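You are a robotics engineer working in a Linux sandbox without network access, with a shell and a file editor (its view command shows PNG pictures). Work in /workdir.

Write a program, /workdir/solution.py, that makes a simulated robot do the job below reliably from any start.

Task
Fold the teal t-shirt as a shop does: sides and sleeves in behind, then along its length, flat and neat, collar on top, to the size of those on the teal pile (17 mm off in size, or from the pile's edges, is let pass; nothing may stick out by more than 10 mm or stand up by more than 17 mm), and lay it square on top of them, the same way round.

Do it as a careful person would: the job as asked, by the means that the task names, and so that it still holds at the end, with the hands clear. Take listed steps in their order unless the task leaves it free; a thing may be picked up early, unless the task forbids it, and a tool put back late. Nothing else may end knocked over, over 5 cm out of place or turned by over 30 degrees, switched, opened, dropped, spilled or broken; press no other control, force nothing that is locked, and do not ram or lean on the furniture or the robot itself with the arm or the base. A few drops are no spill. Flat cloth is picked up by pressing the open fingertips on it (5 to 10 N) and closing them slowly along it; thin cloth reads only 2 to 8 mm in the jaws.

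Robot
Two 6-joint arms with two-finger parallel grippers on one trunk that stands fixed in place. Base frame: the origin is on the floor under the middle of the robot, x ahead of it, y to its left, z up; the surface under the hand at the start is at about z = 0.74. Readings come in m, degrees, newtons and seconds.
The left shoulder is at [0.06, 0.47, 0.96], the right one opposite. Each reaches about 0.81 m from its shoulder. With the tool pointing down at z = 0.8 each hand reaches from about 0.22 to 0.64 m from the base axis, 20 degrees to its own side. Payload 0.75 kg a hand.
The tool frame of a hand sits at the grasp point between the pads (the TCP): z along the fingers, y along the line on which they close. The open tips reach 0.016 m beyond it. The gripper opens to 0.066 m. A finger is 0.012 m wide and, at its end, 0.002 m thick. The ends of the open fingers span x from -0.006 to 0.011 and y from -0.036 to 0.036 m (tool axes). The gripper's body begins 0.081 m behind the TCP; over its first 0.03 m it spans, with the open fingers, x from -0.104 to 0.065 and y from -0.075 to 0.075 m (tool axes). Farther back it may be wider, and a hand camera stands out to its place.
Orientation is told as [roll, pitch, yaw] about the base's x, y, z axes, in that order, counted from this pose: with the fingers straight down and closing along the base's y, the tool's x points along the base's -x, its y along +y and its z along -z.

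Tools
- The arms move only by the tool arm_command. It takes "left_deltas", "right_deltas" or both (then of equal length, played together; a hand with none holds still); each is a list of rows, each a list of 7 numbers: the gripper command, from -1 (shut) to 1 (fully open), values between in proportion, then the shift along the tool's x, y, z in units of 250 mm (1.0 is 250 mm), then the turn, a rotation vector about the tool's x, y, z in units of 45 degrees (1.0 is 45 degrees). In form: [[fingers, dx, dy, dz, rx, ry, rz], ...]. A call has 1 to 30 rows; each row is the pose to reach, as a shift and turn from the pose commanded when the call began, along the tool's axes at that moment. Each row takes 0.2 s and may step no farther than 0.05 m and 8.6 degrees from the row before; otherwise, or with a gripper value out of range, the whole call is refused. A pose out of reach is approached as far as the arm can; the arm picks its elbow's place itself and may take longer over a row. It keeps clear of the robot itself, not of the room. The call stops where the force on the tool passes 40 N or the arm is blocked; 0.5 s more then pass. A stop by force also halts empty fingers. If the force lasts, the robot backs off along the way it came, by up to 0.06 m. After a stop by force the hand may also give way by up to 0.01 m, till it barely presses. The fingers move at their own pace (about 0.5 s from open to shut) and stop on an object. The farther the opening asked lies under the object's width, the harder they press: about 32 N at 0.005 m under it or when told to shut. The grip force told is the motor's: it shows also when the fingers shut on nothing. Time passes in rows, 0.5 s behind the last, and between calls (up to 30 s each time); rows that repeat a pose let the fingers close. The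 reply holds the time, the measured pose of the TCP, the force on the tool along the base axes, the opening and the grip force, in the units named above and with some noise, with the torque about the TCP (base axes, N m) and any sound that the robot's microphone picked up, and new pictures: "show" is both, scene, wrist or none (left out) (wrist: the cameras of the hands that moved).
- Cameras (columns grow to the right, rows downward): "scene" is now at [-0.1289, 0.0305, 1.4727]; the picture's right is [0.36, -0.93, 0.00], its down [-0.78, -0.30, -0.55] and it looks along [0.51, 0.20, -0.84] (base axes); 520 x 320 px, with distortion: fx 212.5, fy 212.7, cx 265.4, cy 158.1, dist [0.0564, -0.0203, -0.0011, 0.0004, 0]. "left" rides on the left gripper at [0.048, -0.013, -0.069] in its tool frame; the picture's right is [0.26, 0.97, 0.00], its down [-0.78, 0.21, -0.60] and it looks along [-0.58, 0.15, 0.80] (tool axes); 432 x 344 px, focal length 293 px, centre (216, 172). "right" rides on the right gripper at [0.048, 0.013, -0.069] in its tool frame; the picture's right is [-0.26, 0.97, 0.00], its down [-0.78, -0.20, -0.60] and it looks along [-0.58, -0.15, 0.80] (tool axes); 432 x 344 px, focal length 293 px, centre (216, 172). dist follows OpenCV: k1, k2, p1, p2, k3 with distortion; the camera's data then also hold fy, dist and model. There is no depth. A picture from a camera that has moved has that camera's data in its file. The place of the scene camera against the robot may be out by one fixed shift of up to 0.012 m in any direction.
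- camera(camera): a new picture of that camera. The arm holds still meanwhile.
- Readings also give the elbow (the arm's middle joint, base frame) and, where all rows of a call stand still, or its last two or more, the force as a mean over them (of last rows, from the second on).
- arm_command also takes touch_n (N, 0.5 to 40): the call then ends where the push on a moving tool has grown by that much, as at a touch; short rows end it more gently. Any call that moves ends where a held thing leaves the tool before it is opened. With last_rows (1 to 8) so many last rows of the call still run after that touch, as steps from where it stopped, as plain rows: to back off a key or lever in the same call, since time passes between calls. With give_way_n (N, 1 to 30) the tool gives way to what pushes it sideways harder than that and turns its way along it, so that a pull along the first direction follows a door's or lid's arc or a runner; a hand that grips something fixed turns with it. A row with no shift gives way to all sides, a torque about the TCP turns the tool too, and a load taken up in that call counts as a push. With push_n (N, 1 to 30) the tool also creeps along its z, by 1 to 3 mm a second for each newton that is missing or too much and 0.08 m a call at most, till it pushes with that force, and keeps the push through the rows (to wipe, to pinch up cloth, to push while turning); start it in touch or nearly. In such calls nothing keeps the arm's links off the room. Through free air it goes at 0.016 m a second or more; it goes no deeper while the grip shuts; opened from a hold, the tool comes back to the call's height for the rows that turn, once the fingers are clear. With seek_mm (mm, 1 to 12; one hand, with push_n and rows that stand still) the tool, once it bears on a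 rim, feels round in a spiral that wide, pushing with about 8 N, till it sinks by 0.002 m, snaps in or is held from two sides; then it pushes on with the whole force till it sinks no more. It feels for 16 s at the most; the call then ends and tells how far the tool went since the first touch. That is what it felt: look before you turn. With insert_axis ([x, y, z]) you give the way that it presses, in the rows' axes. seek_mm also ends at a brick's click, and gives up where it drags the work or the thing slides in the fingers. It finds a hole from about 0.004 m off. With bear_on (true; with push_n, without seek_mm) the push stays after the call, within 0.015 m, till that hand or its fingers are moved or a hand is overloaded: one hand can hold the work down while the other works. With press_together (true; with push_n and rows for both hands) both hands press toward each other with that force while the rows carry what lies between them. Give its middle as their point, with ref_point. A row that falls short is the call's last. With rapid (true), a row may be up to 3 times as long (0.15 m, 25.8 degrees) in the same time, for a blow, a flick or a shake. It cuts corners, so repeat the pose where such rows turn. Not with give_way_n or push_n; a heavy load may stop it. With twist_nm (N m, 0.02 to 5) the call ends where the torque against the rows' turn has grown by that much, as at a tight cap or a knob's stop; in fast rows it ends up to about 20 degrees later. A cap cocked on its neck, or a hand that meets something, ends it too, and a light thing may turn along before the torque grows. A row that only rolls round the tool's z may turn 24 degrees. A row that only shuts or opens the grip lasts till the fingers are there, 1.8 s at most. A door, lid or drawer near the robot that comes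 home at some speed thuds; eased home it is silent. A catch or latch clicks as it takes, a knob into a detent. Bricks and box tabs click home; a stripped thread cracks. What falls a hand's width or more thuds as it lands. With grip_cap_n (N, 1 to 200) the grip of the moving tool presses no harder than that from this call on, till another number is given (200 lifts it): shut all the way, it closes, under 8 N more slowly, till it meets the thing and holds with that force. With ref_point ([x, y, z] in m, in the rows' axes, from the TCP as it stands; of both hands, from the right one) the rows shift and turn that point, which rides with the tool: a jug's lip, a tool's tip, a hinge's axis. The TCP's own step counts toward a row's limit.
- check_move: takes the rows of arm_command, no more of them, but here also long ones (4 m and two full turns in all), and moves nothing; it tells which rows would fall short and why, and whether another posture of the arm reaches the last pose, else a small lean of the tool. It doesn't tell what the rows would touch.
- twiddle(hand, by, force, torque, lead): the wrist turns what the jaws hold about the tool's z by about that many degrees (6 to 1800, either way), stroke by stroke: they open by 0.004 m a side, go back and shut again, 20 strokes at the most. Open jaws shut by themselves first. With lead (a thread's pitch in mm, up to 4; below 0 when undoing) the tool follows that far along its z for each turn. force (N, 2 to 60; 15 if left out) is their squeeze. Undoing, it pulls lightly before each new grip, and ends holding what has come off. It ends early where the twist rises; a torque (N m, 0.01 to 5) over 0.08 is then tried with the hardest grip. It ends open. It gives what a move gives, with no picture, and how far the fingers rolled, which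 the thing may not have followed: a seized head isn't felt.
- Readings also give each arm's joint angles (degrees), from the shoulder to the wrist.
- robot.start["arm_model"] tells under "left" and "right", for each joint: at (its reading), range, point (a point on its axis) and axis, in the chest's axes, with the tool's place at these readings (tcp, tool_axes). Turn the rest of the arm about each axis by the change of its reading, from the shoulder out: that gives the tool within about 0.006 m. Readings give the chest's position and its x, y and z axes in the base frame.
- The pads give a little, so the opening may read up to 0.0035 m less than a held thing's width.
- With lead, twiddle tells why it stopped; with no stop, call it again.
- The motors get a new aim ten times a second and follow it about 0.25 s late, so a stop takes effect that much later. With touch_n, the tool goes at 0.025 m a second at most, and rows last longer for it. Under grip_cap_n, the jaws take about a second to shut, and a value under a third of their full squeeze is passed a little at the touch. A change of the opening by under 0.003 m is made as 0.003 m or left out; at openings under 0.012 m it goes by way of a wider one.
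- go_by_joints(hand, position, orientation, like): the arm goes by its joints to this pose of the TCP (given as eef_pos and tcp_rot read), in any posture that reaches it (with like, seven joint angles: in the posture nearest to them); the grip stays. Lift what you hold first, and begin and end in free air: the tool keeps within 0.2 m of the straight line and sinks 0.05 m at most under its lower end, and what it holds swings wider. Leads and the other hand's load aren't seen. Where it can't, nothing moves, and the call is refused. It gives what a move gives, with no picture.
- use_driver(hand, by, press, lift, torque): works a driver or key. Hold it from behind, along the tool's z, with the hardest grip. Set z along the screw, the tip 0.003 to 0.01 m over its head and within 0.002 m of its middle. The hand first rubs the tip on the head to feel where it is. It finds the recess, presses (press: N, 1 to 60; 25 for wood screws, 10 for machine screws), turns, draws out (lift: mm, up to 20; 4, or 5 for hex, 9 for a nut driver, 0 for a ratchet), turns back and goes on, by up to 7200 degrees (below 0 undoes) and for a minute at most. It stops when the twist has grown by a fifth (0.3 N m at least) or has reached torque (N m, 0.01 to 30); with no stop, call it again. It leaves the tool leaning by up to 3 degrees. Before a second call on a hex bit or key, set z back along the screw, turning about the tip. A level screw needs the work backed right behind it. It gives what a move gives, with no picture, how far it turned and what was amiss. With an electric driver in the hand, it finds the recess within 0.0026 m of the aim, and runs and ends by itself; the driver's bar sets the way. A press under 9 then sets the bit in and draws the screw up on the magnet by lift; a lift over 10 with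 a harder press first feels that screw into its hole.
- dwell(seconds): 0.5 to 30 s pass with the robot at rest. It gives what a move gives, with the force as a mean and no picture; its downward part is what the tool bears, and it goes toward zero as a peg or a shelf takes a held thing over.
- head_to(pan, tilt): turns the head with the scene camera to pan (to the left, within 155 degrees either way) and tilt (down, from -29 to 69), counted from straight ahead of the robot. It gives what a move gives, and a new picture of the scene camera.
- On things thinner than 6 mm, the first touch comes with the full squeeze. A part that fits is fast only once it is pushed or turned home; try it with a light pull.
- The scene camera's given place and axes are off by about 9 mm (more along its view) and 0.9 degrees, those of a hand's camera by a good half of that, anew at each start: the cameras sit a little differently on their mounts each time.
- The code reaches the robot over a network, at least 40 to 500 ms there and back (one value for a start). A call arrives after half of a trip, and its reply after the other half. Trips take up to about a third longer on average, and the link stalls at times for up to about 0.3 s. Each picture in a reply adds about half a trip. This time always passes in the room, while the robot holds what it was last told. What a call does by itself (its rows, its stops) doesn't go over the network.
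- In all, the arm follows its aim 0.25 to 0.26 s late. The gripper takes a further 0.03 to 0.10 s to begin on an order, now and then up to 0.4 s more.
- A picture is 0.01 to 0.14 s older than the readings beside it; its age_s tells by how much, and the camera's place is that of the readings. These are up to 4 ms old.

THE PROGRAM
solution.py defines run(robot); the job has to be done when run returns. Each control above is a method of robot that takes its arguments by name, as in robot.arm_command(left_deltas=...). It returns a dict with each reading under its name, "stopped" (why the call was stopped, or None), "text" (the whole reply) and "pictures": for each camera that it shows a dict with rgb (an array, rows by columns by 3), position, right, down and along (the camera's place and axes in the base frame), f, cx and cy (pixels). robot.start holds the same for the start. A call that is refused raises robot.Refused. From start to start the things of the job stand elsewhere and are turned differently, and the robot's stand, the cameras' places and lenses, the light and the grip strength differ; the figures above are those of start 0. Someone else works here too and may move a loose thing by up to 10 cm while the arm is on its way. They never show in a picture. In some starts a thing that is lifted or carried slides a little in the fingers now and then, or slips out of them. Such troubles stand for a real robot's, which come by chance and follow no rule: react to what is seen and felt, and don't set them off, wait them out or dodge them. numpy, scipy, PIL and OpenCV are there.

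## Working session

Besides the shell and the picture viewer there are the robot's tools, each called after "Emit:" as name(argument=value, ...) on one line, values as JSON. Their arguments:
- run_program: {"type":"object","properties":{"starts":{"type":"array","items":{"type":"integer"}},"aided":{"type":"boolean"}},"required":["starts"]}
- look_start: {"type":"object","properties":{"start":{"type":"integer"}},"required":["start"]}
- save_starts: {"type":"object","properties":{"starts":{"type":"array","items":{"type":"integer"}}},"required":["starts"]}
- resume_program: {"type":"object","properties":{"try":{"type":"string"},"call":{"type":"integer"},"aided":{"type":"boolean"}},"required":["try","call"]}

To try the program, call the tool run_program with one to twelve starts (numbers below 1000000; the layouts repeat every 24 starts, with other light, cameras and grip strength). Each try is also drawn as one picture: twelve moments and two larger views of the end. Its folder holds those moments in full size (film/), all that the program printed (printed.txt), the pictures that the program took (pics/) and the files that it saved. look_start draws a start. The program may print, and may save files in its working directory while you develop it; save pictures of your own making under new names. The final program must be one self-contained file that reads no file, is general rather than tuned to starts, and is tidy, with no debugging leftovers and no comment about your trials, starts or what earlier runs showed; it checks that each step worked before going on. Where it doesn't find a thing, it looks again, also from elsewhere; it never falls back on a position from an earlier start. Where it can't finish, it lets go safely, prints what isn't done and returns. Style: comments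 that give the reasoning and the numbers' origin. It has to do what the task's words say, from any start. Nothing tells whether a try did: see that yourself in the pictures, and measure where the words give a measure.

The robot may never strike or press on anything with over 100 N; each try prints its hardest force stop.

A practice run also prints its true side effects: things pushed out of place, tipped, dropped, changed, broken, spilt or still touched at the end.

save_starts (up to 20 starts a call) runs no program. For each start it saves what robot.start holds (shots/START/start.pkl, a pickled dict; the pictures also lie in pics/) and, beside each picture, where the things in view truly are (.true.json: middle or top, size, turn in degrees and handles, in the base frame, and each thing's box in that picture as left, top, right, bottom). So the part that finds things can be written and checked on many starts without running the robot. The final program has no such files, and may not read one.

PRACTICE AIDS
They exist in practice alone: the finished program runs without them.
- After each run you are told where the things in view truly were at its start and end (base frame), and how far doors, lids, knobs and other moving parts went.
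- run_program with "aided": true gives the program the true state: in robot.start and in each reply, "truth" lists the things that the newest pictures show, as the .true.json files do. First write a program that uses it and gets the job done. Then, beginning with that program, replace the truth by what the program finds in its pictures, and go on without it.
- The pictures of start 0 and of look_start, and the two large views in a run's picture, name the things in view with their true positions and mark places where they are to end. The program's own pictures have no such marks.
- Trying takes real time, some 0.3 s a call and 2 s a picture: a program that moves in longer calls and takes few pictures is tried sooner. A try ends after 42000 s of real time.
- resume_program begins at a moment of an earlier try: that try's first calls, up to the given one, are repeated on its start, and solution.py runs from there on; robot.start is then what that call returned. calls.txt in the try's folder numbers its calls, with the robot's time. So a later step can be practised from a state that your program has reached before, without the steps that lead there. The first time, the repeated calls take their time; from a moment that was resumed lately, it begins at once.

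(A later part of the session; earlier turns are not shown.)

```bash
cd /workdir && sed -n 1,420p src/c_job.py
```

```text
# ---------------------------------------------------------------- places and sizes

# The goods' sizes: a shirt of the pile, the pile of three, and the loose shirt when it lies flat.
PILE_WIDTH, PILE_LENGTH, PILE_HEIGHT = 0.189, 0.229, 0.062
HALF_BODY, SHIRT_LENGTH = 0.1625, 0.44
# The folds, each at the cuffs and at the hem. They are round, and relax by some 20 mm in all when the
# shirt is turned over. The strip tapers, so that its hem half will lie hidden under its collar half.
NEAR_FOLD = 0.093, 0.082        # from the shirt's middle
STRIP = 0.165, 0.14             # from the near fold to the far one
HEM_SHORT = 0.016               # the hem ends this far short of the collar's tips
# Where the hands let go, from the pile's near end (along, across, turn): the crease bulges 33 mm
# behind the fingertips, and the shirt, which is thicker at one side, settles a little to the right.
LAY = 0.033, 0.003, 1.5
NEAREST = 0.222                 # low, upright fingers meet the robot's body at x = 0.21
CLEAR = 0.045                   # twice what the fingertips may lie from where they are read and seen
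HEAD = -15, 47                  # pan and tilt that take in all that the arms reach
TABLE_GRID = grid_round((0.56, -0.2), (0.36, 0.65), 0.002)
# The right hand's camera in its tool frame, from the robot's description.
RIGHT_CAMERA = np.array([0.048, 0.013, -0.069])
RIGHT_CAMERA_AXES = np.array([[-0.26, 0.97, 0.0], [-0.78, -0.2, -0.6], [-0.58, -0.15, 0.8]])

# A corner to pinch: where the scene camera sees it, the direction in which it is the outermost bit,
# the way from it to the middle of the grip, the direction of the outer finger, how the hand stands,
# its opening, the height of the outline, the most that the jaws may read, and the corner's shape.
Corner = namedtuple('Corner', 'place outward inset outer yaw pitch roll opening height thickest shape',
                    defaults=[0.0, 0.0, 0.04, 0.004, 0.02, 'pointed'])


class Frame(namedtuple('Frame', 'origin along')):
    """A level frame; `across` points to the left of `along`."""

    @property
    def across(self):
        return left_of(self.along)

    def at(self, along, across):
        return self.origin + along * self.along + across * self.across

    def of(self, points):
        return (np.asarray(points)[..., :2] - self.origin) @ np.column_stack([self.along, self.across])

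    def turn_to(self, other):
        return wrap(heading(other.along) - heading(self.along))

    def way_to(self, other):
        """What `moved` takes to arrive at the other frame."""
        return (*self.of(other.origin), self.turn_to(other))

    def near(self, other, distance, degrees):
        return np.linalg.norm(self.origin - other.origin) < distance and abs(self.turn_to(other)) < degrees

    def moved(self, along, across=0.0, turn=0.0):
        return Frame(self.at(along, across), direction(heading(self.along) + turn))

    def toward(self, other, share):
        return Frame(self.origin + (other.origin - self.origin) * share,
                     direction(heading(self.along) + self.turn_to(other) * share))

    def rim(self, outline, side, places):
        """How far the outline reaches to the left (side 1) or right (side -1) at these places along the frame."""
        along, across = self.of(outline).T
        return np.array([np.max(side * across[np.abs(along - place) < 0.005], initial=0.0) for place in places])


# Side by side where both hands reach them: the folded shirt before it is turned over, and the pile.
STAGE = Frame(np.array([0.36, 0.1]), direction(-15))
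BENCH = Frame(np.array([0.375, -0.19]), direction(0))


# ---------------------------------------------------------------- the pile

def print_frame(hills):
    """The frame of a folded shirt, toward its collar, by its print.

    On the pile's shirts the hills lie 50 mm behind the middle and 4 mm to its left. They taper toward
    the collar, and their long axis is 1.9 degrees off the shirt's width.
    """
    middle = hills.mean(0)
    up = np.linalg.svd(hills - middle, full_matrices=False)[2][1]
    along = direction(heading(up * np.sign(np.sum(((hills - middle) @ up) ** 3))) + 1.9)
    return Frame(middle, along).moved(0.05, -0.004)


def folded_shirts(view, grid, height):
    """The frame and the outline of each shirt in view that lies folded with its print on top."""
    # The print may cut an outline into pieces.
    pieces = [piece for piece in view.patches(grid, height) if area(piece) > 0.002]
    outlines = [np.concatenate([other for other in pieces if np.linalg.norm(other.mean(0) - piece.mean(0)) < 0.17])
                for piece in pieces]
    return [(print_frame(hills), outline) for outline in outlines if area(outline) > 0.015
            for hills in white_hills(view, outline, height)]


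def pile_corners(pile, margin=0.0):
    return np.array([pile.at(end * (PILE_LENGTH / 2 + margin), side * (PILE_WIDTH / 2 + margin))
                     for end in (-1, 1) for side in (-1, 1)])


class Stroke(namedtuple('Stroke', 'pile side length bend')):
    """A push of the pile with the right hand's two open fingertips.

    It goes toward side (degrees from the pile's collar) and turns the pile by bend (degrees a metre).
    """

    def frame(self, gone):
        """The pile's middle and the direction of the push, when the stroke has gone this far."""
        turn = self.bend * gone
        return self.pile.moved(0, 0, self.side + turn / 2).moved(gone, 0, turn / 2)

    def end(self):
        return self.frame(self.length).moved(0, 0, -self.side)

    def pusher(self, gone, clear=0.0):
        """To bend the pile's way, the push has to pass its middle by the curvature times its half depth squared.

        The fingers widen upward; pitched, only their tips touch. From behind the wrist has less room for that.
        """
        frame = self.frame(gone)
        depth, pitch = (PILE_WIDTH / 2, 26) if self.side else (PILE_LENGTH / 2, 18)
        place = frame.at(-depth - clear, -depth ** 2 * math.radians(self.bend))
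        return Pose(over(place, 0.018), pitched(heading(frame.along), pitch))

    def possible(self, margin):
        """Within reach, over the table (its near edge lies at x < 0.225) and clear of the robot.

        The wrist meets the robot's body at x = 0.21; that body ends at y = -0.7.
        """
        for gone, clear in (0, CLEAR), (0, 0), (self.length, 0):
            tip, axes, _ = self.pusher(gone, clear)
            span, _, bend, turn = posture('right', tip, axes)
            if min(0.625 + clear - span, tip[0] - 0.245, max(tip[0] - WRIST * axes[0, 2] - 0.21, -0.7 - tip[1]),
                   0.002 * (126 - bend), 0.002 * (172 - abs(turn))) < margin:
                return False
        return True


def way_home(pile, home, most=4, margin=0.0, bound=np.inf):
    """The best of the ways of up to so many strokes that bring the pile home: its cost and its strokes.

    The cost is the miss in metres, with 30 degrees as 4 cm, and 7 mm or more for each stroke; ways
    that cost more than bound are of no interest. The pile stays on the fingers round a bend of 400
    degrees a metre. It ends some 15 mm from where a stroke should take it, so later ones need that room.
    """
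    distance = np.linalg.norm(pile.origin - home.origin)
    best = math.hypot(distance, pile.turn_to(home) * 0.04 / 30), []
    if not most or max(0.007 * math.ceil(distance / 0.24), distance - 0.24 * most) > min(bound, best[0]):
        return best
    for side in -90, 0, 90:
        ahead = pile.moved(0, 0, side).of(home.origin)[0]
        lengths = {min(distance, longest) for longest in (0.24, 0.14, 0.07)[:most] if ahead > 0.02}
        if not margin and abs(ahead) < 0.07:
            lengths |= {0.05, 0.1}      # to turn the pile, the first stroke may also take it beyond home
        for length in sorted(lengths, reverse=True):
            for turn in 0, -13, 13, -26, 26, -39, 39:
                stroke = Stroke(pile, side, length, turn / length)
                price = 0.007 + 0.004 * (stroke.bend / 400) ** 2
                if abs(stroke.bend) < 400 and stroke.possible(margin):
                    cost, rest = way_home(stroke.end(), home, most - 1, 0.015, min(bound, best[0]) - price)
                    if cost + price < best[0]:
                        best = cost + price, [stroke, *rest]
    return best


# ---------------------------------------------------------------- the job

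class Job:
    def __init__(self, robot):
        self.robot = robot
        self.arms = Arms(robot)
        self.correction = {camera: np.zeros(6) for camera in ('scene', *HANDS)}
        self.pile = self.home = None
        self.laid = None        # once the shirt lies on the pile: the way from the frame of its print to the pile's
        self.way = []           # the stations through which the cloth was carried since it was pinched

    # ---- looking

    def view(self, camera):
        return View(self.arms.reading['pictures'][camera], self.correction[camera])

    def look_down(self, frame, height):
        """The right hand's view from straight above; from 0.4 m, a folded shirt fits between the open fingers."""
        aimed = np.column_stack([np.append(frame.along, 0), np.append(-frame.across, 0), -UP])
        axes = aimed @ Rotation.from_matrix(RIGHT_CAMERA_AXES).as_matrix()
        station = {'right': Pose(over(frame.origin, height + 0.4) - axes @ (RIGHT_CAMERA - TIP * UP), axes, OPEN)}
        self.arms.move(station, station)
        self.arms.move(self.against_trail(station), show='wrist')
        return self.view('right')

    def stand_back(self, *before, hands=HANDS):
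        """Takes the hands up and aside, where they hide neither the shirt nor the pile."""
        aside = {h: Pose(np.array([0.3, 0.45 * SIDE[h], 1.12]), pitched(-20 * SIDE[h], 25), OPEN) for h in hands}
        if self.arms.move(*before, aside, show='scene'):
            return
        for hand in hands:
            self.arms.free(hand, aside[hand])
        self.arms.move(aside, show='scene')

    def turn_head(self, pan=0, tilt=0):
        self.arms.reading = self.robot.head_to(pan=HEAD[0] + pan, tilt=HEAD[1] + tilt)
        return self.view('scene')

    def seek(self, what, find):
        """What find makes of the newest scene picture; failing that, of new ones from here and from other sides."""
        found = find(self.view('scene'))
        for pan, tilt in (0, 0), (-25, 0), (25, 5), (-45, -10), (0, 15):
            if found is not None:
                break
            found = find(self.turn_head(pan, tilt))
            self.turn_head()
        if found is None:
            raise Trouble(what + ' is not in view')
        return found

    def shirt(self, height=0.005):
        """The outline of the loose shirt: the largest teal patch beside the pile."""
        pile = np.array([over(corner, z) for corner in pile_corners(self.pile, 0.02) for z in (0, PILE_HEIGHT)])
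        return self.seek('the shirt', lambda view: next(
            (patch for patch in view.patches(TABLE_GRID, height, pile) if area(patch) > 0.008), None))

    def calibrate(self):
        """Finds how the cameras sit, by showing them the shut fingertips at places all over the table."""
        self.stand_back()
        empty = self.turn_head()
        tips, pixels, close_ups = [], [], {hand: [] for hand in HANDS}
        for places in (((0.27, 0.22), (0.27, -0.15)), ((0.42, 0.2), (0.45, -0.2)), ((0.58, 0.15), (0.6, -0.2)),
                       ((0.55, 0.03), (0.66, -0.42)), ((0.27, 0.05), (0.6, -0.6))):
            station = {h: reaching(h, over(place, 0.12), pitched(-70 * SIDE[h], 30), gap=0.0)
                       for h, place in zip(HANDS, places)}
            self.arms.move(station, station, show='both')
            for hand in HANDS:
                close_ups[hand].append(self.arms.reading['pictures'][hand])
                pixel = fingertip_pixel(self.view('scene'), empty, self.arms.pose(hand))
                if pixel is not None:
                    tips.append(visible_tip(self.arms.pose(hand)))
                    pixels.append(pixel)
        if tips:
            self.correction['scene'] = scene_correction(empty.picture, np.array(tips), np.array(pixels))
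        for hand in HANDS:
            self.correction[hand] = wrist_correction(close_ups[hand], self.arms.pose(hand))
        self.stand_back()

    def folded(self, height, near=None):
        """The frame of the folded shirt nearest to a place, or else of the one that is best centred on its print."""
        def find(view):
            found = folded_shirts(view, TABLE_GRID, height)
            misses = [np.linalg.norm(frame.origin - (outline.mean(0) if near is None else near))
                      for frame, outline in found]
            return found[np.argmin(misses)][0] if found and min(misses) < (0.05 if near is None else 0.3) else None
        return self.seek('a folded shirt with its print on top', find)

    def find_pile(self, near=None):
        """The print lies 3 mm under the pile's highest point, and 26 mm over it on the freshly folded shirt."""
        if self.laid is None:
            self.pile = self.folded(PILE_HEIGHT - 0.003, near)
        else:
            self.pile = self.folded(PILE_HEIGHT + 0.026, near).moved(*self.laid)

    def track_pile(self):
        """Looks for the pile anew; where someone else has put it meanwhile is its new place."""
        before = self.pile
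        self.find_pile(before.origin)
        if not self.pile.near(before, 0.015, 8):
            self.home = Frame(self.home.origin + self.pile.origin - before.origin,
                              direction(heading(self.home.along) + before.turn_to(self.pile)))

    def corner_close_up(self, hand, corner):
        """The corner as the hand's own camera sees it, or None."""
        window = 0.05 if corner.shape == 'rounded' else 0.035
        patches = self.view(hand).patches(grid_round(corner.place, 0.07, 0.001), corner.height)
        if corner.shape == 'rounded':
            # The pile may stand close by: only the patch that the corner belongs to counts.
            inside = tuple(corner.place - 0.03 * corner.outward)
            patches = sorted(patches, key=lambda p: cv2.pointPolygonTest(p.astype(np.float32), inside, True))[-1:]
        near = [p[np.linalg.norm(p - corner.place, axis=1) < window] for p in patches]
        if not any(len(p) for p in near):
            return None
        near = np.concatenate(near)
        if corner.shape == 'rounded':
            sides = [direction(heading(corner.outward) + turn) for turn in (-45, 45)]
            found = sum((near @ side).max() * side for side in sides)
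        else:
            # A rolled-up cuff ends bluntly: take the middle of that end.
            found = farthest(near, corner.outward, 0.008 if corner.shape == 'rolled' else 0.002)
        return found if np.linalg.norm(found - corner.place) < window - 0.004 else None

    def body_frame(self, outline):
        """The frame of the crosswise shirt, by its far side seam, with the origin at the collar; and its length."""
        hem = farthest(outline, direction(-45))
        point, normal = edge(outline, AHEAD, hem + [0, 0.11], 0.09)
        frame = Frame(point - HALF_BODY * normal, -left_of(normal))
        ends = frame.of(outline)[:, 0]
        return frame.moved(ends.min()), np.ptp(ends)

    def near_fold_frame(self):
        """The crosswise shirt's outline, and a frame in the middle of its near fold that points to the hem."""
        outline = self.shirt()
        point, normal = edge(outline, -AHEAD, (outline.min(0) + outline.max(0)) / 2, 0.18)
        return outline, Frame(point, left_of(normal))

    def rectangle(self, along, reach, height=0.006):
        """The folded shirt's frame, length and width; along is roughly its long direction."""
        outline = self.shirt(height)
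        (left, left_normal), (right, right_normal) = (edge(outline, side * left_of(along), outline.mean(0), reach)
                                                      for side in (1, -1))
        frame = Frame((left + right) / 2, -left_of(unit(left_normal - right_normal)))
        ends = frame.of(outline)[:, 0]
        return frame.moved((ends.min() + ends.max()) / 2), np.ptp(ends), (left - right) @ frame.across

    def half_folded(self):
        """Whether the shirt lies flat on its face, with a straight fold near the robot and the far sleeve out."""
        outline = self.shirt()
        frame, length = self.body_frame(outline)
        cuff = frame.of(farthest(outline, unit(frame.across - 0.35 * frame.along)))
        fold = frame.rim(outline, -1, np.arange(0.02, 0.41, 0.02))
        # On the flat shirt the cuff lies 0.11 m from the collar's tips and 0.245 m from the middle.
        return (abs(length - SHIRT_LENGTH) < 0.02 and np.linalg.norm(cuff - (0.11, 0.245)) < 0.045
                and 0.03 < fold.min() and fold.max() < 0.115 and fold[-8:].mean() > NEAR_FOLD[1] - 0.028
                and printed_area(self.view('scene'), outline, 0.005) < 0.001)

    def strip(self):
        """The frame of the shirt with both sides folded in."""
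        frame, length, _ = self.rectangle(direction(-90), 0.17)
        if abs(length - SHIRT_LENGTH) > 0.04 or np.ptp(frame.of(self.shirt())[:, 1]) > STRIP[0] + 0.05:
            raise Trouble('the sides do not lie folded in')
        return frame

    def packet(self, along):
        """The frame (toward the crease) and the length of the folded shirt while it lies face down."""
        frame, length, width = self.rectangle(along, 0.08, 0.015)
        if abs(length - PILE_LENGTH) > 0.045 or abs(width - PILE_WIDTH) > 0.045:
            raise Trouble('the shirt does not lie folded')
        return frame, length

    def from_above(self, height):
        """The frame and the outline of the pile's top shirt, as the right hand sees them from straight above."""
        for aside in 0, 0.02, -0.02:
            view = self.look_down(self.pile.moved(0, aside, -90), PILE_HEIGHT)
            self.stand_back(hands=('right',))
            for frame, outline in folded_shirts(view, grid_round(self.pile.origin, 0.18, 0.001), height):
                if frame.near(self.pile, 0.08, 20):
                    return frame, outline
        raise Trouble('the pile has no neat shirt on top')

    # ---- handling

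    def pinch(self, corners, hover=0.035, via=()):
        """Pinches corners off the table, {hand: Corner}, and tells where they lay; a hand that misses aims anew."""
        arms = self.arms
        corners, places = dict(corners), {}
        self.way = []

        def grip_axes(hand, place):
            """The wrist leans outward, so that the outer finger bears on the table; each try leans anew."""
            corner = corners[hand]
            axes = level(hand, over(place, 0.002), corner.yaw, corner.pitch)
            return leaned(axes, corner.outer, corner.roll + (0, 4, -3, 7)[tried])

        def above(height):
            return {h: Pose(over(c.place + c.inset, height), grip_axes(h, c.place + c.inset), OPEN)
                    for h, c in corners.items()}
        for tried in range(4):
            approach = [] if tried else [*via, above(hover + 0.04)]
            if not arms.move(*approach, above(hover + 0.007), show='wrist'):
                raise Trouble('a corner cannot be reached')
            for hand, corner in corners.items():
                places[hand] = self.corner_close_up(hand, corner)
                if places[hand] is None:
                    raise Trouble('a corner is not where it was seen')
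                corners[hand] = corner._replace(place=places[hand])
            # The soft joints trail their aim by millimetres: take that out on the way down, twice.
            for height in 0.024, 0.011:
                station = {}
                for hand, corner in corners.items():
                    aim = over(corner.place + corner.inset, height) - self.trail(hand)
                    axes = grip_axes(hand, aim[:2])
                    # Pressing goes on along the fingers, by about 8 mm.
                    station[hand] = Pose(aim - np.append(0.008 * axes[:2, 2], 0), axes, corner.opening)
                if not arms.move(station):
                    raise Trouble('a corner cannot be reached')
            # Press with 6 to 8 N, then close along the table; a hair's shift in each row keeps it to its 0.2 s.
            closing = [{h: Pose(p.tip + 0.0006 * (i % 2 == 0) * p.axes[:, 0], p.axes, share * p.gap)
                        for h, p in station.items()} for i, share in enumerate((0.6, 0.2, 0, 0, 0))]
            arms.move(*[station] * 5, *closing, push_n=min(6 + tried, 8), show='both')
            for hand, corner in list(corners.items()):
                if not arms.holds(hand) or arms.gap(hand) < 0.0008:
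                    corners[hand] = corner._replace(inset=corner.inset - 0.003 * corner.outer)
                elif arms.gap(hand) > corner.thickest and tried < 2:
                    corners[hand] = corner._replace(inset=corner.inset + 0.004 * corner.outer)
                else:
                    del corners[hand]
            if not corners:
                return places
            # Opening wide on the table would drag the cloth along.
            arms.move(*({h: Pose(arms.aim[h].tip + rise * UP, arms.aim[h].axes, 0.013) for h in corners}
                        for rise in (0.01, 0.04)))
        raise Trouble('the cloth does not come into the fingers')

    def carry(self, *stations, **options):
        """Moves with cloth in the hands and checks that it is still there."""
        self.way += [{h: self.arms.aim[h] for h in stations[0]}, *stations]
        done = self.arms.move(*stations, **options)
        if not all(self.arms.holds(hand) for hand in stations[0]):
            raise Trouble('the cloth slipped out of the fingers')
        if not done:
            raise Trouble('a move was cut short')

    def trail(self, hand):
        """How far the soft joints now trail their aim; a tenth is left, so as not to overshoot."""
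        return 0.9 * (self.arms.tip(hand) - self.arms.aim[hand].tip)

    def against_trail(self, station):
        return {h: reaching(h, p.tip - self.trail(h), p.axes, gap=p.gap) for h, p in station.items()}

    def let_go(self, **sweeps):
        """Opens a little, brushes each hand's pinched end flat by its sweep, and stands back."""
        self.way = []
        held = dict(self.arms.aim)

        def off(share, rise, gap=None, aside=0.0):
```

```bash
cd /workdir && sed -n 420,850p src/c_job.py
```

```text
        def off(share, rise, gap=None, aside=0.0):
            shifts = {h: np.append(sweeps.get(h, np.zeros(2)) * share + [0, aside * SIDE[h]], rise) for h in held}
            return {h: reaching(h, p.tip + shifts[h], p.axes, gap=gap) for h, p in held.items()}
        self.stand_back(off(0, 0.001, 0.012), off(0.5, 0.002, 0.025), off(1, 0.004), off(1, 0.07),
                        off(1, 0.14, aside=0.06))

    def press(self, stations, push, step, retrace=False):
        """Presses the fingertips down, slides them through the stations, and lifts them off there or at the first."""
        def raised(station, rise):
            return {h: reaching(h, p.tip + rise * UP, p.axes, gap=p.gap) for h, p in station.items()}
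        first = stations[0]
        # Hands come and go at the height of the pile with the shirt on it and 5 cm more.
        high = max(0.09, TABLE + 0.15 - min(p.tip[2] for p in first.values()))
        done = (self.arms.move(raised(first, high), first)
                and self.arms.move(*[first] * 9, *stations[1:], stations[-1], step=step, push_n=push, show='both'))
        if retrace and done:
            way_out = [*(raised(station, 0.015) for station in stations[-2::-1]), raised(first, high)]
        else:
            way_out = [raised({h: self.arms.aim[h] for h in first}, rise) for rise in (0.03, high)]
        self.stand_back(*way_out, hands=tuple(first))

    def slide(self, start, goal, height, push, hands=HANDS, skew=0, part=0.012):
        """Presses shut fingers on a thing and slides it from one frame to another.

        Two hands stand side by side, askew by this angle. They lean apart to clear each other, so
        pressing brings their tips together; parting them by as much keeps cloth taut.
        """
        pair = len(hands) - 1
        stations = []
        for share in np.linspace(0, 1, 6):
            frame, half = start.toward(goal, share).moved(0, 0, skew), 0.065 + part * min(1, 2.5 * share)
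            stations.append({h: reaching(h, over(frame.at(0, pair * SIDE[h] * half), height),
                                         pitched(heading(frame.along)), 18 * pair, 0.0) for h in hands})
        self.press(stations, push, 0.03)

    def drag_pile(self, goal):
        """Pressed on with 10 N, the pile's loose shirts slide as one."""
        self.slide(self.pile, goal, PILE_HEIGHT + 0.012, 10, ('right',))
        self.find_pile(goal.origin)

    def push_pile(self, stroke):
        """The fingertips come down well clear of the pile and glide on the table."""
        poses = [stroke.pusher(0, CLEAR),
                 *map(stroke.pusher, np.linspace(0, stroke.length, 2 + int(stroke.length / 0.04)))]
        self.press([{'right': reaching('right', p.tip, p.axes, gap=OPEN)} for p in poses], 2, 0.015, retrace=True)
        self.find_pile(stroke.end().origin)

    def put_down(self):
        """After a mishap: takes what is still held back the way it came, and lets go."""
        if self.way and any(self.arms.holds(hand) for hand in HANDS):
            reached = np.argmin([sum(np.linalg.norm(p.tip - self.arms.tip(h)) for h, p in station.items())
                                 for station in self.way])
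            self.arms.move(*({h: reaching(h, p.tip + 0.02 * UP, p.axes) for h, p in station.items()}
                             for station in self.way[reached::-1]), step=0.035)
        self.let_go()

    def attempt(self, step, tries=3):
        """Does a step; after a mishap it puts the cloth down and begins the step again with a new look."""
        for left in reversed(range(tries)):
            try:
                self.track_pile()
                return step()
            except Trouble:
                self.put_down()
                if not left:
                    raise

    # ---- from the heap to the first fold

    def survey(self):
        """Finds the pile, and slides it aside where it stands in the way of the hem, which will reach y = -0.22."""
        self.calibrate()
        self.find_pile()
        self.home = self.pile
        overlap = pile_corners(self.pile)[:, 1].max() + 0.22
        if overlap > 0:
            self.drag_pile(Frame(self.pile.origin - [0, overlap + 0.015], self.pile.along))

    def spread(self):
        """Lifts the heap by its outermost bits, the sleeves, shakes it out and draws it onto the table."""
        heap = self.shirt(0.01)
        corners = {}
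        # The right hand bites less deep, since a corner of the hem lies 40 mm inside that sleeve's end.
        for hand, way, inset, opening in ('left', 140, 0.018, 0.055), ('right', -100, 0.014, 0.046):
            place = farthest(heap, direction(way))
            inward = unit(heap.mean(0) - place)
            corners[hand] = Corner(place, direction(way), inset * inward, -inward, bearing(hand, place),
                                   pitch=14, opening=opening)
        self.pinch(corners, hover=0.06)

        def apart(half, height, pitch=50, yaw=50, middle=(0.458, 0.0), turn=0):
            return {h: reaching(h, over(middle + SIDE[h] * half * direction(90 + turn), height),
                                pitched(turn - SIDE[h] * yaw, pitch)) for h in HANDS}
        # Held by its cuffs, the shirt is taut at 0.216 m to each side.
        off = {h: Pose(self.arms.tip(h) + [0, 0.01 * SIDE[h], 0.09], self.arms.aim[h].axes) for h in HANDS}
        self.carry(off, apart(0.18, 0.42), apart(0.216, 0.42))
        if self.arms.tip('left')[1] - self.arms.tip('right')[1] < 2 * 0.216 - 0.02:
            raise Trouble('the hands hold more than the sleeves')
        shakes = [apart(0.206, 0.5), apart(0.186, 0.36)] * 2
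        self.carry(*shakes, apart(0.206, 0.42), apart(0.216, 0.42), step=0.149, turn=25, rapid=True)
        # Aslant, so that the right cuff ends within reach of the left hand and the hem within that of the right one.
        self.carry(apart(0.214, 0.33, 58, 35, (0.66, 0.0), -15), apart(0.218, 0.055, 20, 50, (0.432, 0.06), -15),
                   apart(0.219, 0.017, 15, 50, (0.359, 0.079), -15))
        self.let_go()

    def pinch_open_side(self):
        """Takes the right cuff and hem corner of the shirt that lies spread, hem away from the robot."""
        outline = self.shirt()
        hem, other_end = farthest(outline, direction(-52)), farthest(outline, direction(28))
        if abs(np.linalg.norm(other_end - hem) - 2 * HALF_BODY) > 0.03:
            raise Trouble('the shirt did not come open')
        leftward = unit(other_end - hem)
        ahead = -left_of(leftward)
        # The sleeve points away from a place by the armpit.
        outward = unit(farthest(outline, -leftward) - (hem - 0.22 * ahead + 0.05 * leftward))
        cuff = farthest(outline, outward)
        self.pinch({'left': Corner(cuff, outward, -0.003 * outward, outward, bearing('left', cuff), pitch=14, roll=7,
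                                   opening=0.034, height=0.008, thickest=0.0045, shape='rolled'),
                    'right': Corner(hem, unit(ahead - leftward), 0.007 * leftward - 0.014 * ahead, -leftward, 20)},
                   via=[{'left': reaching('left', over((0.30, 0.0), 0.16), pitched(-60), 15),
                         'right': reaching('right', over((0.52, -0.2), 0.16), pitched(25), 15)}])
        self.carry({h: Pose(self.arms.tip(h) + 0.055 * UP, self.arms.aim[h].axes) for h in HANDS},
                   {'left': reaching('left', over((0.31, 0.03), 0.24), pitched(-66), 25),
                    'right': reaching('right', over((0.56, -0.14), 0.18), pitched(0), 25)}, step=0.045)

    def pinch_far_side(self):
        """Takes the far cuff and hem corner of the shirt that lies crosswise, collar to the left."""
        outline, frame = self.near_fold_frame()
        along, across, yaw = frame.along, frame.across, heading(frame.along)
        to_cuff, to_hem = unit(across - 0.35 * along), unit(across + along)
        cuff, hem = farthest(outline, to_cuff), farthest(outline[frame.of(outline)[:, 0] > 0.1], to_hem)
        self.pinch({'left': Corner(cuff, to_cuff, -0.006 * to_cuff, to_cuff, yaw + 20, roll=3, opening=0.034,
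                                   thickest=0.0045),
                    'right': Corner(hem, to_hem, -0.007 * across - 0.014 * along, across, yaw, roll=2)})

    def lay_crosswise(self):
        """Hangs the shirt by one side's cuff and hem corner and draws it across the table, toward the robot."""
        def hanging(x, y, height, lean, hem_lower, hem_ahead=0.0, span=0.285):
            half = math.sqrt(span ** 2 - hem_lower ** 2) / 2
            return {'left': reaching('left', over((x, y + half), height), pitched(-75), lean),
                    'right': reaching('right', over((x + hem_ahead, y - half), height - hem_lower), pitched(-60), lean)}
        # The cuff lies 83 mm farther out than the hem, so it hangs straight with the hem that much lower.
        self.carry(hanging(0.46, 0.01, 0.4, 25, 0.083, 0.03), hanging(0.5, 0.01, 0.52, 45, 0.083), step=0.045)
        # Tilted toward the collar, it lets shoulders that still lie over the back fall open. The lower
        # cuff hangs 0.49 m below the hand, and must not touch the table until it is farthest out.
        self.carry(hanging(0.5, 0.01, 0.51, 45, 0.04), hanging(0.695, 0.02, 0.505, 70, 0.04),
                   hanging(0.7, 0.02, 0.46, 70, 0.04), step=0.042)
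        self.carry(hanging(0.507, 0.015, 0.32, 25, 0.045, 0.025, 0.3), hanging(0.28, 0.01, 0.19, 0, 0.072, 0.025, 0.32),
                   step=0.04, show='scene')

    def fold_near_side(self):
        """Lays the side that still hangs from the hands over onto the shirt's back."""
        middle = (self.arms.tip('left') + self.arms.tip('right'))[:2] / 2
        point, normal = edge(self.shirt(), AHEAD, middle + [0.22, -0.06], 0.08)
        frame = Frame(point - HALF_BODY * normal, -left_of(normal))
        frame = frame.moved(frame.of(middle)[0])
        # The grips lie 20 mm inside the cloth's edges, and 0.315 m apart along the shirt.
        (fold, hem_fold), cuff, hem = NEAR_FOLD, 0.225, 0.142
        slant = (fold - hem_fold) / 0.22

        def sides(at_cuff, at_hem, lean=0):
            """Each hand's place is given across the shirt and over the table."""
            hem_at = np.maximum(frame.at(0.1575 - slant * (at_hem[0] + hem), at_hem[0]), (NEAREST, -np.inf))
            return {'left': reaching('left', over(frame.at(-0.1575, at_cuff[0]), at_cuff[1]), pitched(-90)),
                    'right': reaching('right', over(hem_at, at_hem[1]), leaned(pitched(-80), frame.across, lean))}
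        # The hem is first drawn out nearly flat: any slack in it would fold twice.
        self.carry(sides((-fold - 0.03, cuff - fold - 0.003), (-hem + 0.015, 0.04)),
                   sides((-fold - 0.015, cuff - fold), (-hem_fold - 0.005, hem - hem_fold + 0.012)),
                   sides((-fold + 0.04, 0.8 * (cuff - fold)), (-hem_fold + 0.025, hem - hem_fold), 7),
                   sides((cuff - 2 * fold, 0.016), (hem - 2 * hem_fold, 0.016), 16), step=0.03, show='both')
        self.let_go(left=0.012 * frame.across, right=0.018 * frame.across)

    def smooth(self):
        """Pulls out the pleat that hanging leaves at the armpit, and brings the far sleeve within reach."""
        frame, length = self.body_frame(self.shirt())
        goal = Frame(np.array([0.388, 0.36]), direction(-92))

        # A pull off the middle would bend the shirt. At the collar, the bare back lies between the
        # neckline, 20 mm from the tips, and the folded sleeve, 55 mm from them.
        def pressed(frame, length):
            return {'left': Pose(over(frame.at(0.036, 0.01), 0.014), pitched(-50), 0.0),
                    'right': Pose(over(frame.at(length - 0.06, 0.012), 0.014), pitched(50), 0.0)}
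        # The soft arms take up 25 mm of the pull.
        self.press([pressed(frame, length), pressed(goal, SHIRT_LENGTH + 0.025)], 6, 0.015)

    def fold_first_side(self):
        """Gets from the heap to a shirt that lies crosswise on its face with its near side folded in.

        A shirt that comes to lie badly is hung up anew by its far side, which also turns it over.
        """
        crosswise = False
        for _ in range(5):
            try:
                if crosswise:
                    self.attempt(self.pinch_far_side)
                    self.carry({h: reaching(h, self.arms.tip(h) + [-0.03, 0, 0.12], self.arms.aim[h].axes)
                                for h in HANDS})
                else:
                    self.attempt(self.spread)
                    self.attempt(self.pinch_open_side, 2)
                self.lay_crosswise()
                self.fold_near_side()
                self.smooth()
                crosswise = True
                if self.half_folded():
                    return
            except Trouble:
                crosswise = False
                self.put_down()
        raise Trouble('the shirt does not come to lie flat')

    # ---- the other folds

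    def fold_far_side(self):
        """Folds the far side and its sleeve in, so that a strip as wide as the pile is left."""
        self.pinch_far_side()
        _, frame = self.near_fold_frame()
        along, across, yaw = frame.along, frame.across, heading(frame.along)
        (cuff_along, cuff), (hem_along, hem) = (frame.of(self.arms.tip(hand)) for hand in HANDS)
        fold, hem_fold = STRIP
        cuff_end, hem_end = 2 * fold - cuff, 2 * hem_fold - hem
        # Where a fold runs aslant of the shirt, what is folded over it also shifts along the shirt.
        cuff_slant = (NEAR_FOLD[0] - NEAR_FOLD[1]) / 0.315
        hem_slant = cuff_slant + (fold - hem_fold - NEAR_FOLD[0] + NEAR_FOLD[1]) / 0.22

        def sides(at_cuff, at_hem, turn, lean):
            """Each hand's place is given across the shirt and over the table; leaning, the fingers lay it flat."""
            left = over(frame.at(cuff_along - cuff_slant * (cuff - at_cuff[0]), at_cuff[0]), at_cuff[1])
            right = over(frame.at(hem_along - hem_slant * (hem - at_hem[0]), at_hem[0]), at_hem[1])
            return {'left': reaching('left', left, leaned(pitched(yaw + turn), -across, min(lean, 12))),
                    'right': reaching('right', right, leaned(pitched(yaw + lean / 2), -across, lean))}
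        self.carry(sides((cuff - 0.04, 0.055), (hem - 0.012, 0.035), 15, 0),
                   sides((hem_fold + 0.01, 0.11), (hem_fold + 0.005, 0.072), 0, 0),
                   sides((cuff_end + 0.07, 0.08), (hem_end + 0.035, 0.058), -5, 8), step=0.035)
        # The hands stop short and go on by what the strip is still too wide: a fold moves half as far as its edge.
        rest, middle = 0.025, np.arange(-0.05, 0.07, 0.02)
        for _ in range(3):
            station = sides((cuff_end + rest, 0.022), (hem_end + rest, 0.015), -6, 16)
            self.carry(self.against_trail(station), step=0.03, show='both')
            outline = self.shirt(0.008)
            excess = np.median(frame.rim(outline, 1, middle) + frame.rim(outline, -1, middle)) - fold
            if excess < 0.003:
                break
            rest -= min(2 * excess, 0.04)
        self.let_go(left=-0.03 * unit(across + 0.3 * along), right=-0.02 * across)

    def fold_length(self):
        """Lays the hem half over the sleeves, so that they stay in when the shirt is turned over."""
        outline, strip = self.shirt(), self.strip()

        def near_edge(outline):
            """The frame of the strip's near edge at the sleeves, and the frame of its middle there."""
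            middle = strip.moved(strip.of(outline)[:, 0].min() + 0.1)
            point, normal = edge(outline, -strip.across, middle.origin, 0.06)
            return Frame(point, left_of(normal)), middle
        # The hanging hem half will hide the far edge, so the near one has to tell where the middle is.
        edge_to_middle = Frame.way_to(*near_edge(outline))
        # The left hand reaches only the near corner, and only aslant; pitched, the hands also clear each other.
        corners = {}
        for hand, pitch in zip(HANDS, (29, -10)):
            aside, yaw = -SIDE[hand] * strip.across, heading(strip.along) + 90 - 35 * SIDE[hand]
            outward = unit(strip.along + aside)
            corners[hand] = Corner(farthest(outline, outward), outward, -0.01 * (strip.along + aside),
                                   direction(yaw - 90), yaw, pitch, roll=7)
        places = self.pinch(corners, via=[{h: Pose(over(c.place + [0, 0.1 * SIDE[h]], 0.16), pitched(c.yaw, c.pitch))
                                           for h, c in corners.items()}])
        left, right = (strip.of(self.arms.tip(hand)) for hand in HANDS)
        start, (askew, half) = (left + right) / 2, (right - left) / 2
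        # The hem reaches beyond the grips by their distance from it and by the 19 mm that the pinch gathered.
        end = HEM_SHORT + np.mean([strip.of(place)[0] for place in places.values()]) - start[0] + 0.019

        def hem(frame, along, height, slope, leans):
            """The grip that is nearer the hem's edge leads in the cloth's own direction, or the strip hangs askew."""
            ahead, up = askew * direction(slope)
            return {h: reaching(h, over(frame.at(along - SIDE[h] * ahead, -SIDE[h] * (half + 0.003)),
                                        height - SIDE[h] * up),
                                leaned(pitched(corners[h].yaw, corners[h].pitch), -SIDE[h] * frame.along, lean))
                    for h, lean in zip(HANDS, leans)}
        # The hands share too little room for the whole fold, so they first draw the strip on, to y = -0.195.
        grip = strip.moved(*start)
        self.carry(hem(grip, 0.02, 0.1, 50, (8, 0)), step=0.035)
        self.carry(self.against_trail(hem(grip, grip.origin[1] + 0.195, 0.225, 75, (18, 0))), step=0.035, show='both')
        outline = self.shirt()
        collar = near_edge(outline)[0].moved(*edge_to_middle)
        # The hands stay as far off the strip's middle as they gripped it; the hem falls 3 mm outward.
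        collar = collar.moved(collar.of(outline)[:, 0].min(), 0.8 * start[1] - 0.003)
        self.carry(hem(collar, end + 0.17, 0.22, 90, (12, 0)), hem(collar, end + 0.05, 0.095, 120, (4, 16)),
                   step=0.04, show='both')
        self.carry(self.against_trail(hem(collar, end, 0.032, 170, (0, 26))), step=0.03, show='both')
        self.let_go(left=-0.03 * collar.along, right=-0.03 * collar.along)

    # ---- onto the pile

    def stage(self):
        """Turns the folded shirt's collar end toward the robot; it lags the fingers by a twelfth of the turn."""
        shirt = self.packet(direction(-90))[0]
        for _ in range(3):
            lag = shirt.turn_to(STAGE) / 12
            self.slide(shirt, STAGE.moved(0, 0, lag), 0.03, 4, skew=min(40, 6 * lag))
            shirt = self.packet(STAGE.along)[0]
            if shirt.near(STAGE, 0.03, 10):
                return
        raise Trouble('the folded shirt does not slide')

    def true_up(self):
        """Pushes the pile's top shirt back where it has slipped off those below it to the left."""
        pieces = self.view('scene').patches(grid_round(self.pile.origin, 0.25, 0.002), 2 / 3 * PILE_HEIGHT)
        slip = np.median(self.pile.rim(np.vstack([self.pile.origin, *pieces]), -1, (-0.05, 0, 0.05))) - PILE_WIDTH / 2
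        # A neat pile reads up to 15 mm; the shirts' round edges make a slip look 15 mm less than it is.
        stroke = Stroke(self.pile, -90, slip + 0.025, 0)
        if slip > 0.022 and stroke.possible(0):
            self.push_pile(stroke)

    def fetch_pile(self):
        """Slides the pile onto the bench: one hand brings it within reach of both, and both turn it."""
        self.track_pile()
        for _ in range(14):
            way = BENCH.origin - self.pile.origin
            if way[1] > 0.03:
                # Short legs: even if the top shirt came along alone, its middle would stay over the others.
                leg = unit(way) * min(np.linalg.norm(way) + 0.01, 0.08)
                self.drag_pile(Frame(self.pile.origin + leg, self.pile.along))
            else:
                # The soft arms take up about 7 degrees of a turn.
                goal = BENCH.moved(0, 0, np.clip(2 * self.pile.turn_to(BENCH), -7, 7))
                self.slide(self.pile, goal, PILE_HEIGHT + 0.02, 6, part=0.006)
                self.find_pile(goal.origin)
            self.true_up()
            if self.pile.near(BENCH, 0.025, 8):
                return
        if not self.pile.near(BENCH, 0.045, 15):
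            raise Trouble('the pile does not slide')

    def turn_onto_pile(self):
        """Takes the folded shirt by both ends of its crease, lets it hang and lays it face up on the pile."""
        shirt, length = self.packet(STAGE.along)

        def holding(frame, along, half, height, lean=0):
            yaw = heading(frame.along)
            return {h: reaching(h, over(frame.at(along, half * SIDE[h]), height),
                                leaned(pitched(yaw + (90 - lean / 2) * SIDE[h], -14), -frame.along, lean))
                    for h in HANDS}
        self.pinch({h: Corner(shirt.at(length / 2 - 0.008, 0.09 * SIDE[h]), unit(SIDE[h] * shirt.across + shirt.along),
                              -0.008 * shirt.along - 0.02 * SIDE[h] * shirt.across, shirt.along,
                              heading(shirt.along) + 90 * SIDE[h], pitch=-14, roll=4, opening=0.045, height=0.015,
                              shape='rounded') for h in HANDS},
                   hover=0.075, via=[holding(shirt, 0.1, 0.1, 0.2)])
        left, right = (self.arms.tip(hand)[:2] for hand in HANDS)
        start, half = Frame((left + right) / 2, -left_of(unit(left - right))), np.linalg.norm(left - right) / 2
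        # How far the grips seem off the shirt's middle is partly the camera's error: make up for 60 % of it.
        goal = self.pile.moved(-PILE_LENGTH / 2, 0.6 * shirt.of(start.origin)[1]).moved(*LAY)

        def at(along, height, lean=0):
            return holding(goal, along, half + 0.002, PILE_HEIGHT + height, lean)
        # The collar end touches down at the pile's far end, and the rest is lowered toward the robot.
        self.carry(holding(start, 0, half, 0.08), holding(start, 0.01, half + 0.002, 0.3), at(0.225, 0.255),
                   at(0.21, 0.21, 4), at(0.16, 0.15, 8), at(0.06, 0.08, 12), step=0.045, show='both')
        self.carry(self.against_trail(at(0, 0.024, 15)), step=0.025, show='both')
        self.let_go(left=-0.02 * goal.along, right=-0.02 * goal.along)

    def pat(self):
        """Presses the air out from under the shirt's thickest places: the shoulders, the sleeves and the crease."""
        def above(place, height):
            tip = over(self.pile.at(*place), PILE_HEIGHT + height)
            return {'right': reaching('right', tip, pitched(heading(self.pile.along)), gap=OPEN)}
        rows = (0.095, 0.022), (0.06, -0.04), (0.02, 0.03), (-0.035, -0.04), (-0.092, 0.04)
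        places = [(along, side * across) for along, across in rows for side in (1, -1)]
        self.arms.move(above(places[0], 0.1))
        for place in places:
            self.arms.move(*(above(place, height) for height in (0.06, 0.008, 0.008, 0.07)), step=0.035)
        self.stand_back(hands=('right',))

    def lay_on_pile(self):
        """Lays the shirt on, and checks from above that it keeps within 17 mm of the pile's edges."""
        # From this far the hand's camera is off by centimetres, but by the same in each look.
        seen = self.pile.way_to(self.from_above(PILE_HEIGHT)[0])
        self.attempt(self.turn_onto_pile, 2)
        self.pat()
        self.laid = self.folded(PILE_HEIGHT + 0.026, self.pile.origin).way_to(self.pile)
        outline = self.pile.moved(*seen).of(self.from_above(PILE_HEIGHT + 0.013)[1])
        if np.max(np.abs(outline) - (PILE_LENGTH / 2, PILE_WIDTH / 2)) > 0.017:
            raise Trouble('the shirt does not lie square on the pile')

    def return_pile(self):
        """Pushes the pile back by its lowest shirt: pressing on top would slide the folded shirt off.

        It may end 5 cm and 30 degrees from its place; the aim is half of that.
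        """
        for _ in range(9):
            strokes = [] if self.pile.near(self.home, 0.025, 15) else way_home(self.pile, self.home)[1]
            if not strokes:
                break
            self.push_pile(strokes[0])
        if not self.pile.near(self.home, 0.04, 25):
            raise Trouble('the pile is not back in its place')

    def give_up(self):
        """Lets go of the shirt and leaves the pile in its place."""
        self.put_down()
        if self.home is not None:
            self.track_pile()
            self.return_pile()


def run(robot):
    job = Job(robot)
    steps = [('finding the pile', job.survey),
             ('folding the first side in', job.fold_first_side),
             ('folding the second side in', lambda: job.attempt(job.fold_far_side, 2)),
             ('folding the shirt along its length', lambda: job.attempt(job.fold_length, 2)),
             ('turning the folded shirt', job.stage),
             ('fetching the pile', job.fetch_pile),
             ('laying the shirt square on the pile', job.lay_on_pile),
             ('putting the pile back', job.return_pile)]
    # An outline that has no shape to speak of ends in an error of numpy's or OpenCV's.
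    mishaps = Trouble, robot.Refused, ValueError, cv2.error
    try:
        while steps:
            steps[0][1]()
            del steps[0]
        print('Done: the shirt lies folded on the pile.')
    except mishaps as trouble:
        print(f'Stopped, since {trouble}. Not done: {", ".join(name for name, _ in steps[:-1] or steps)}.')
        try:
            job.give_up()
        except mishaps as trouble:
            print(f'The pile may not be in its place, since {trouble}.')
```

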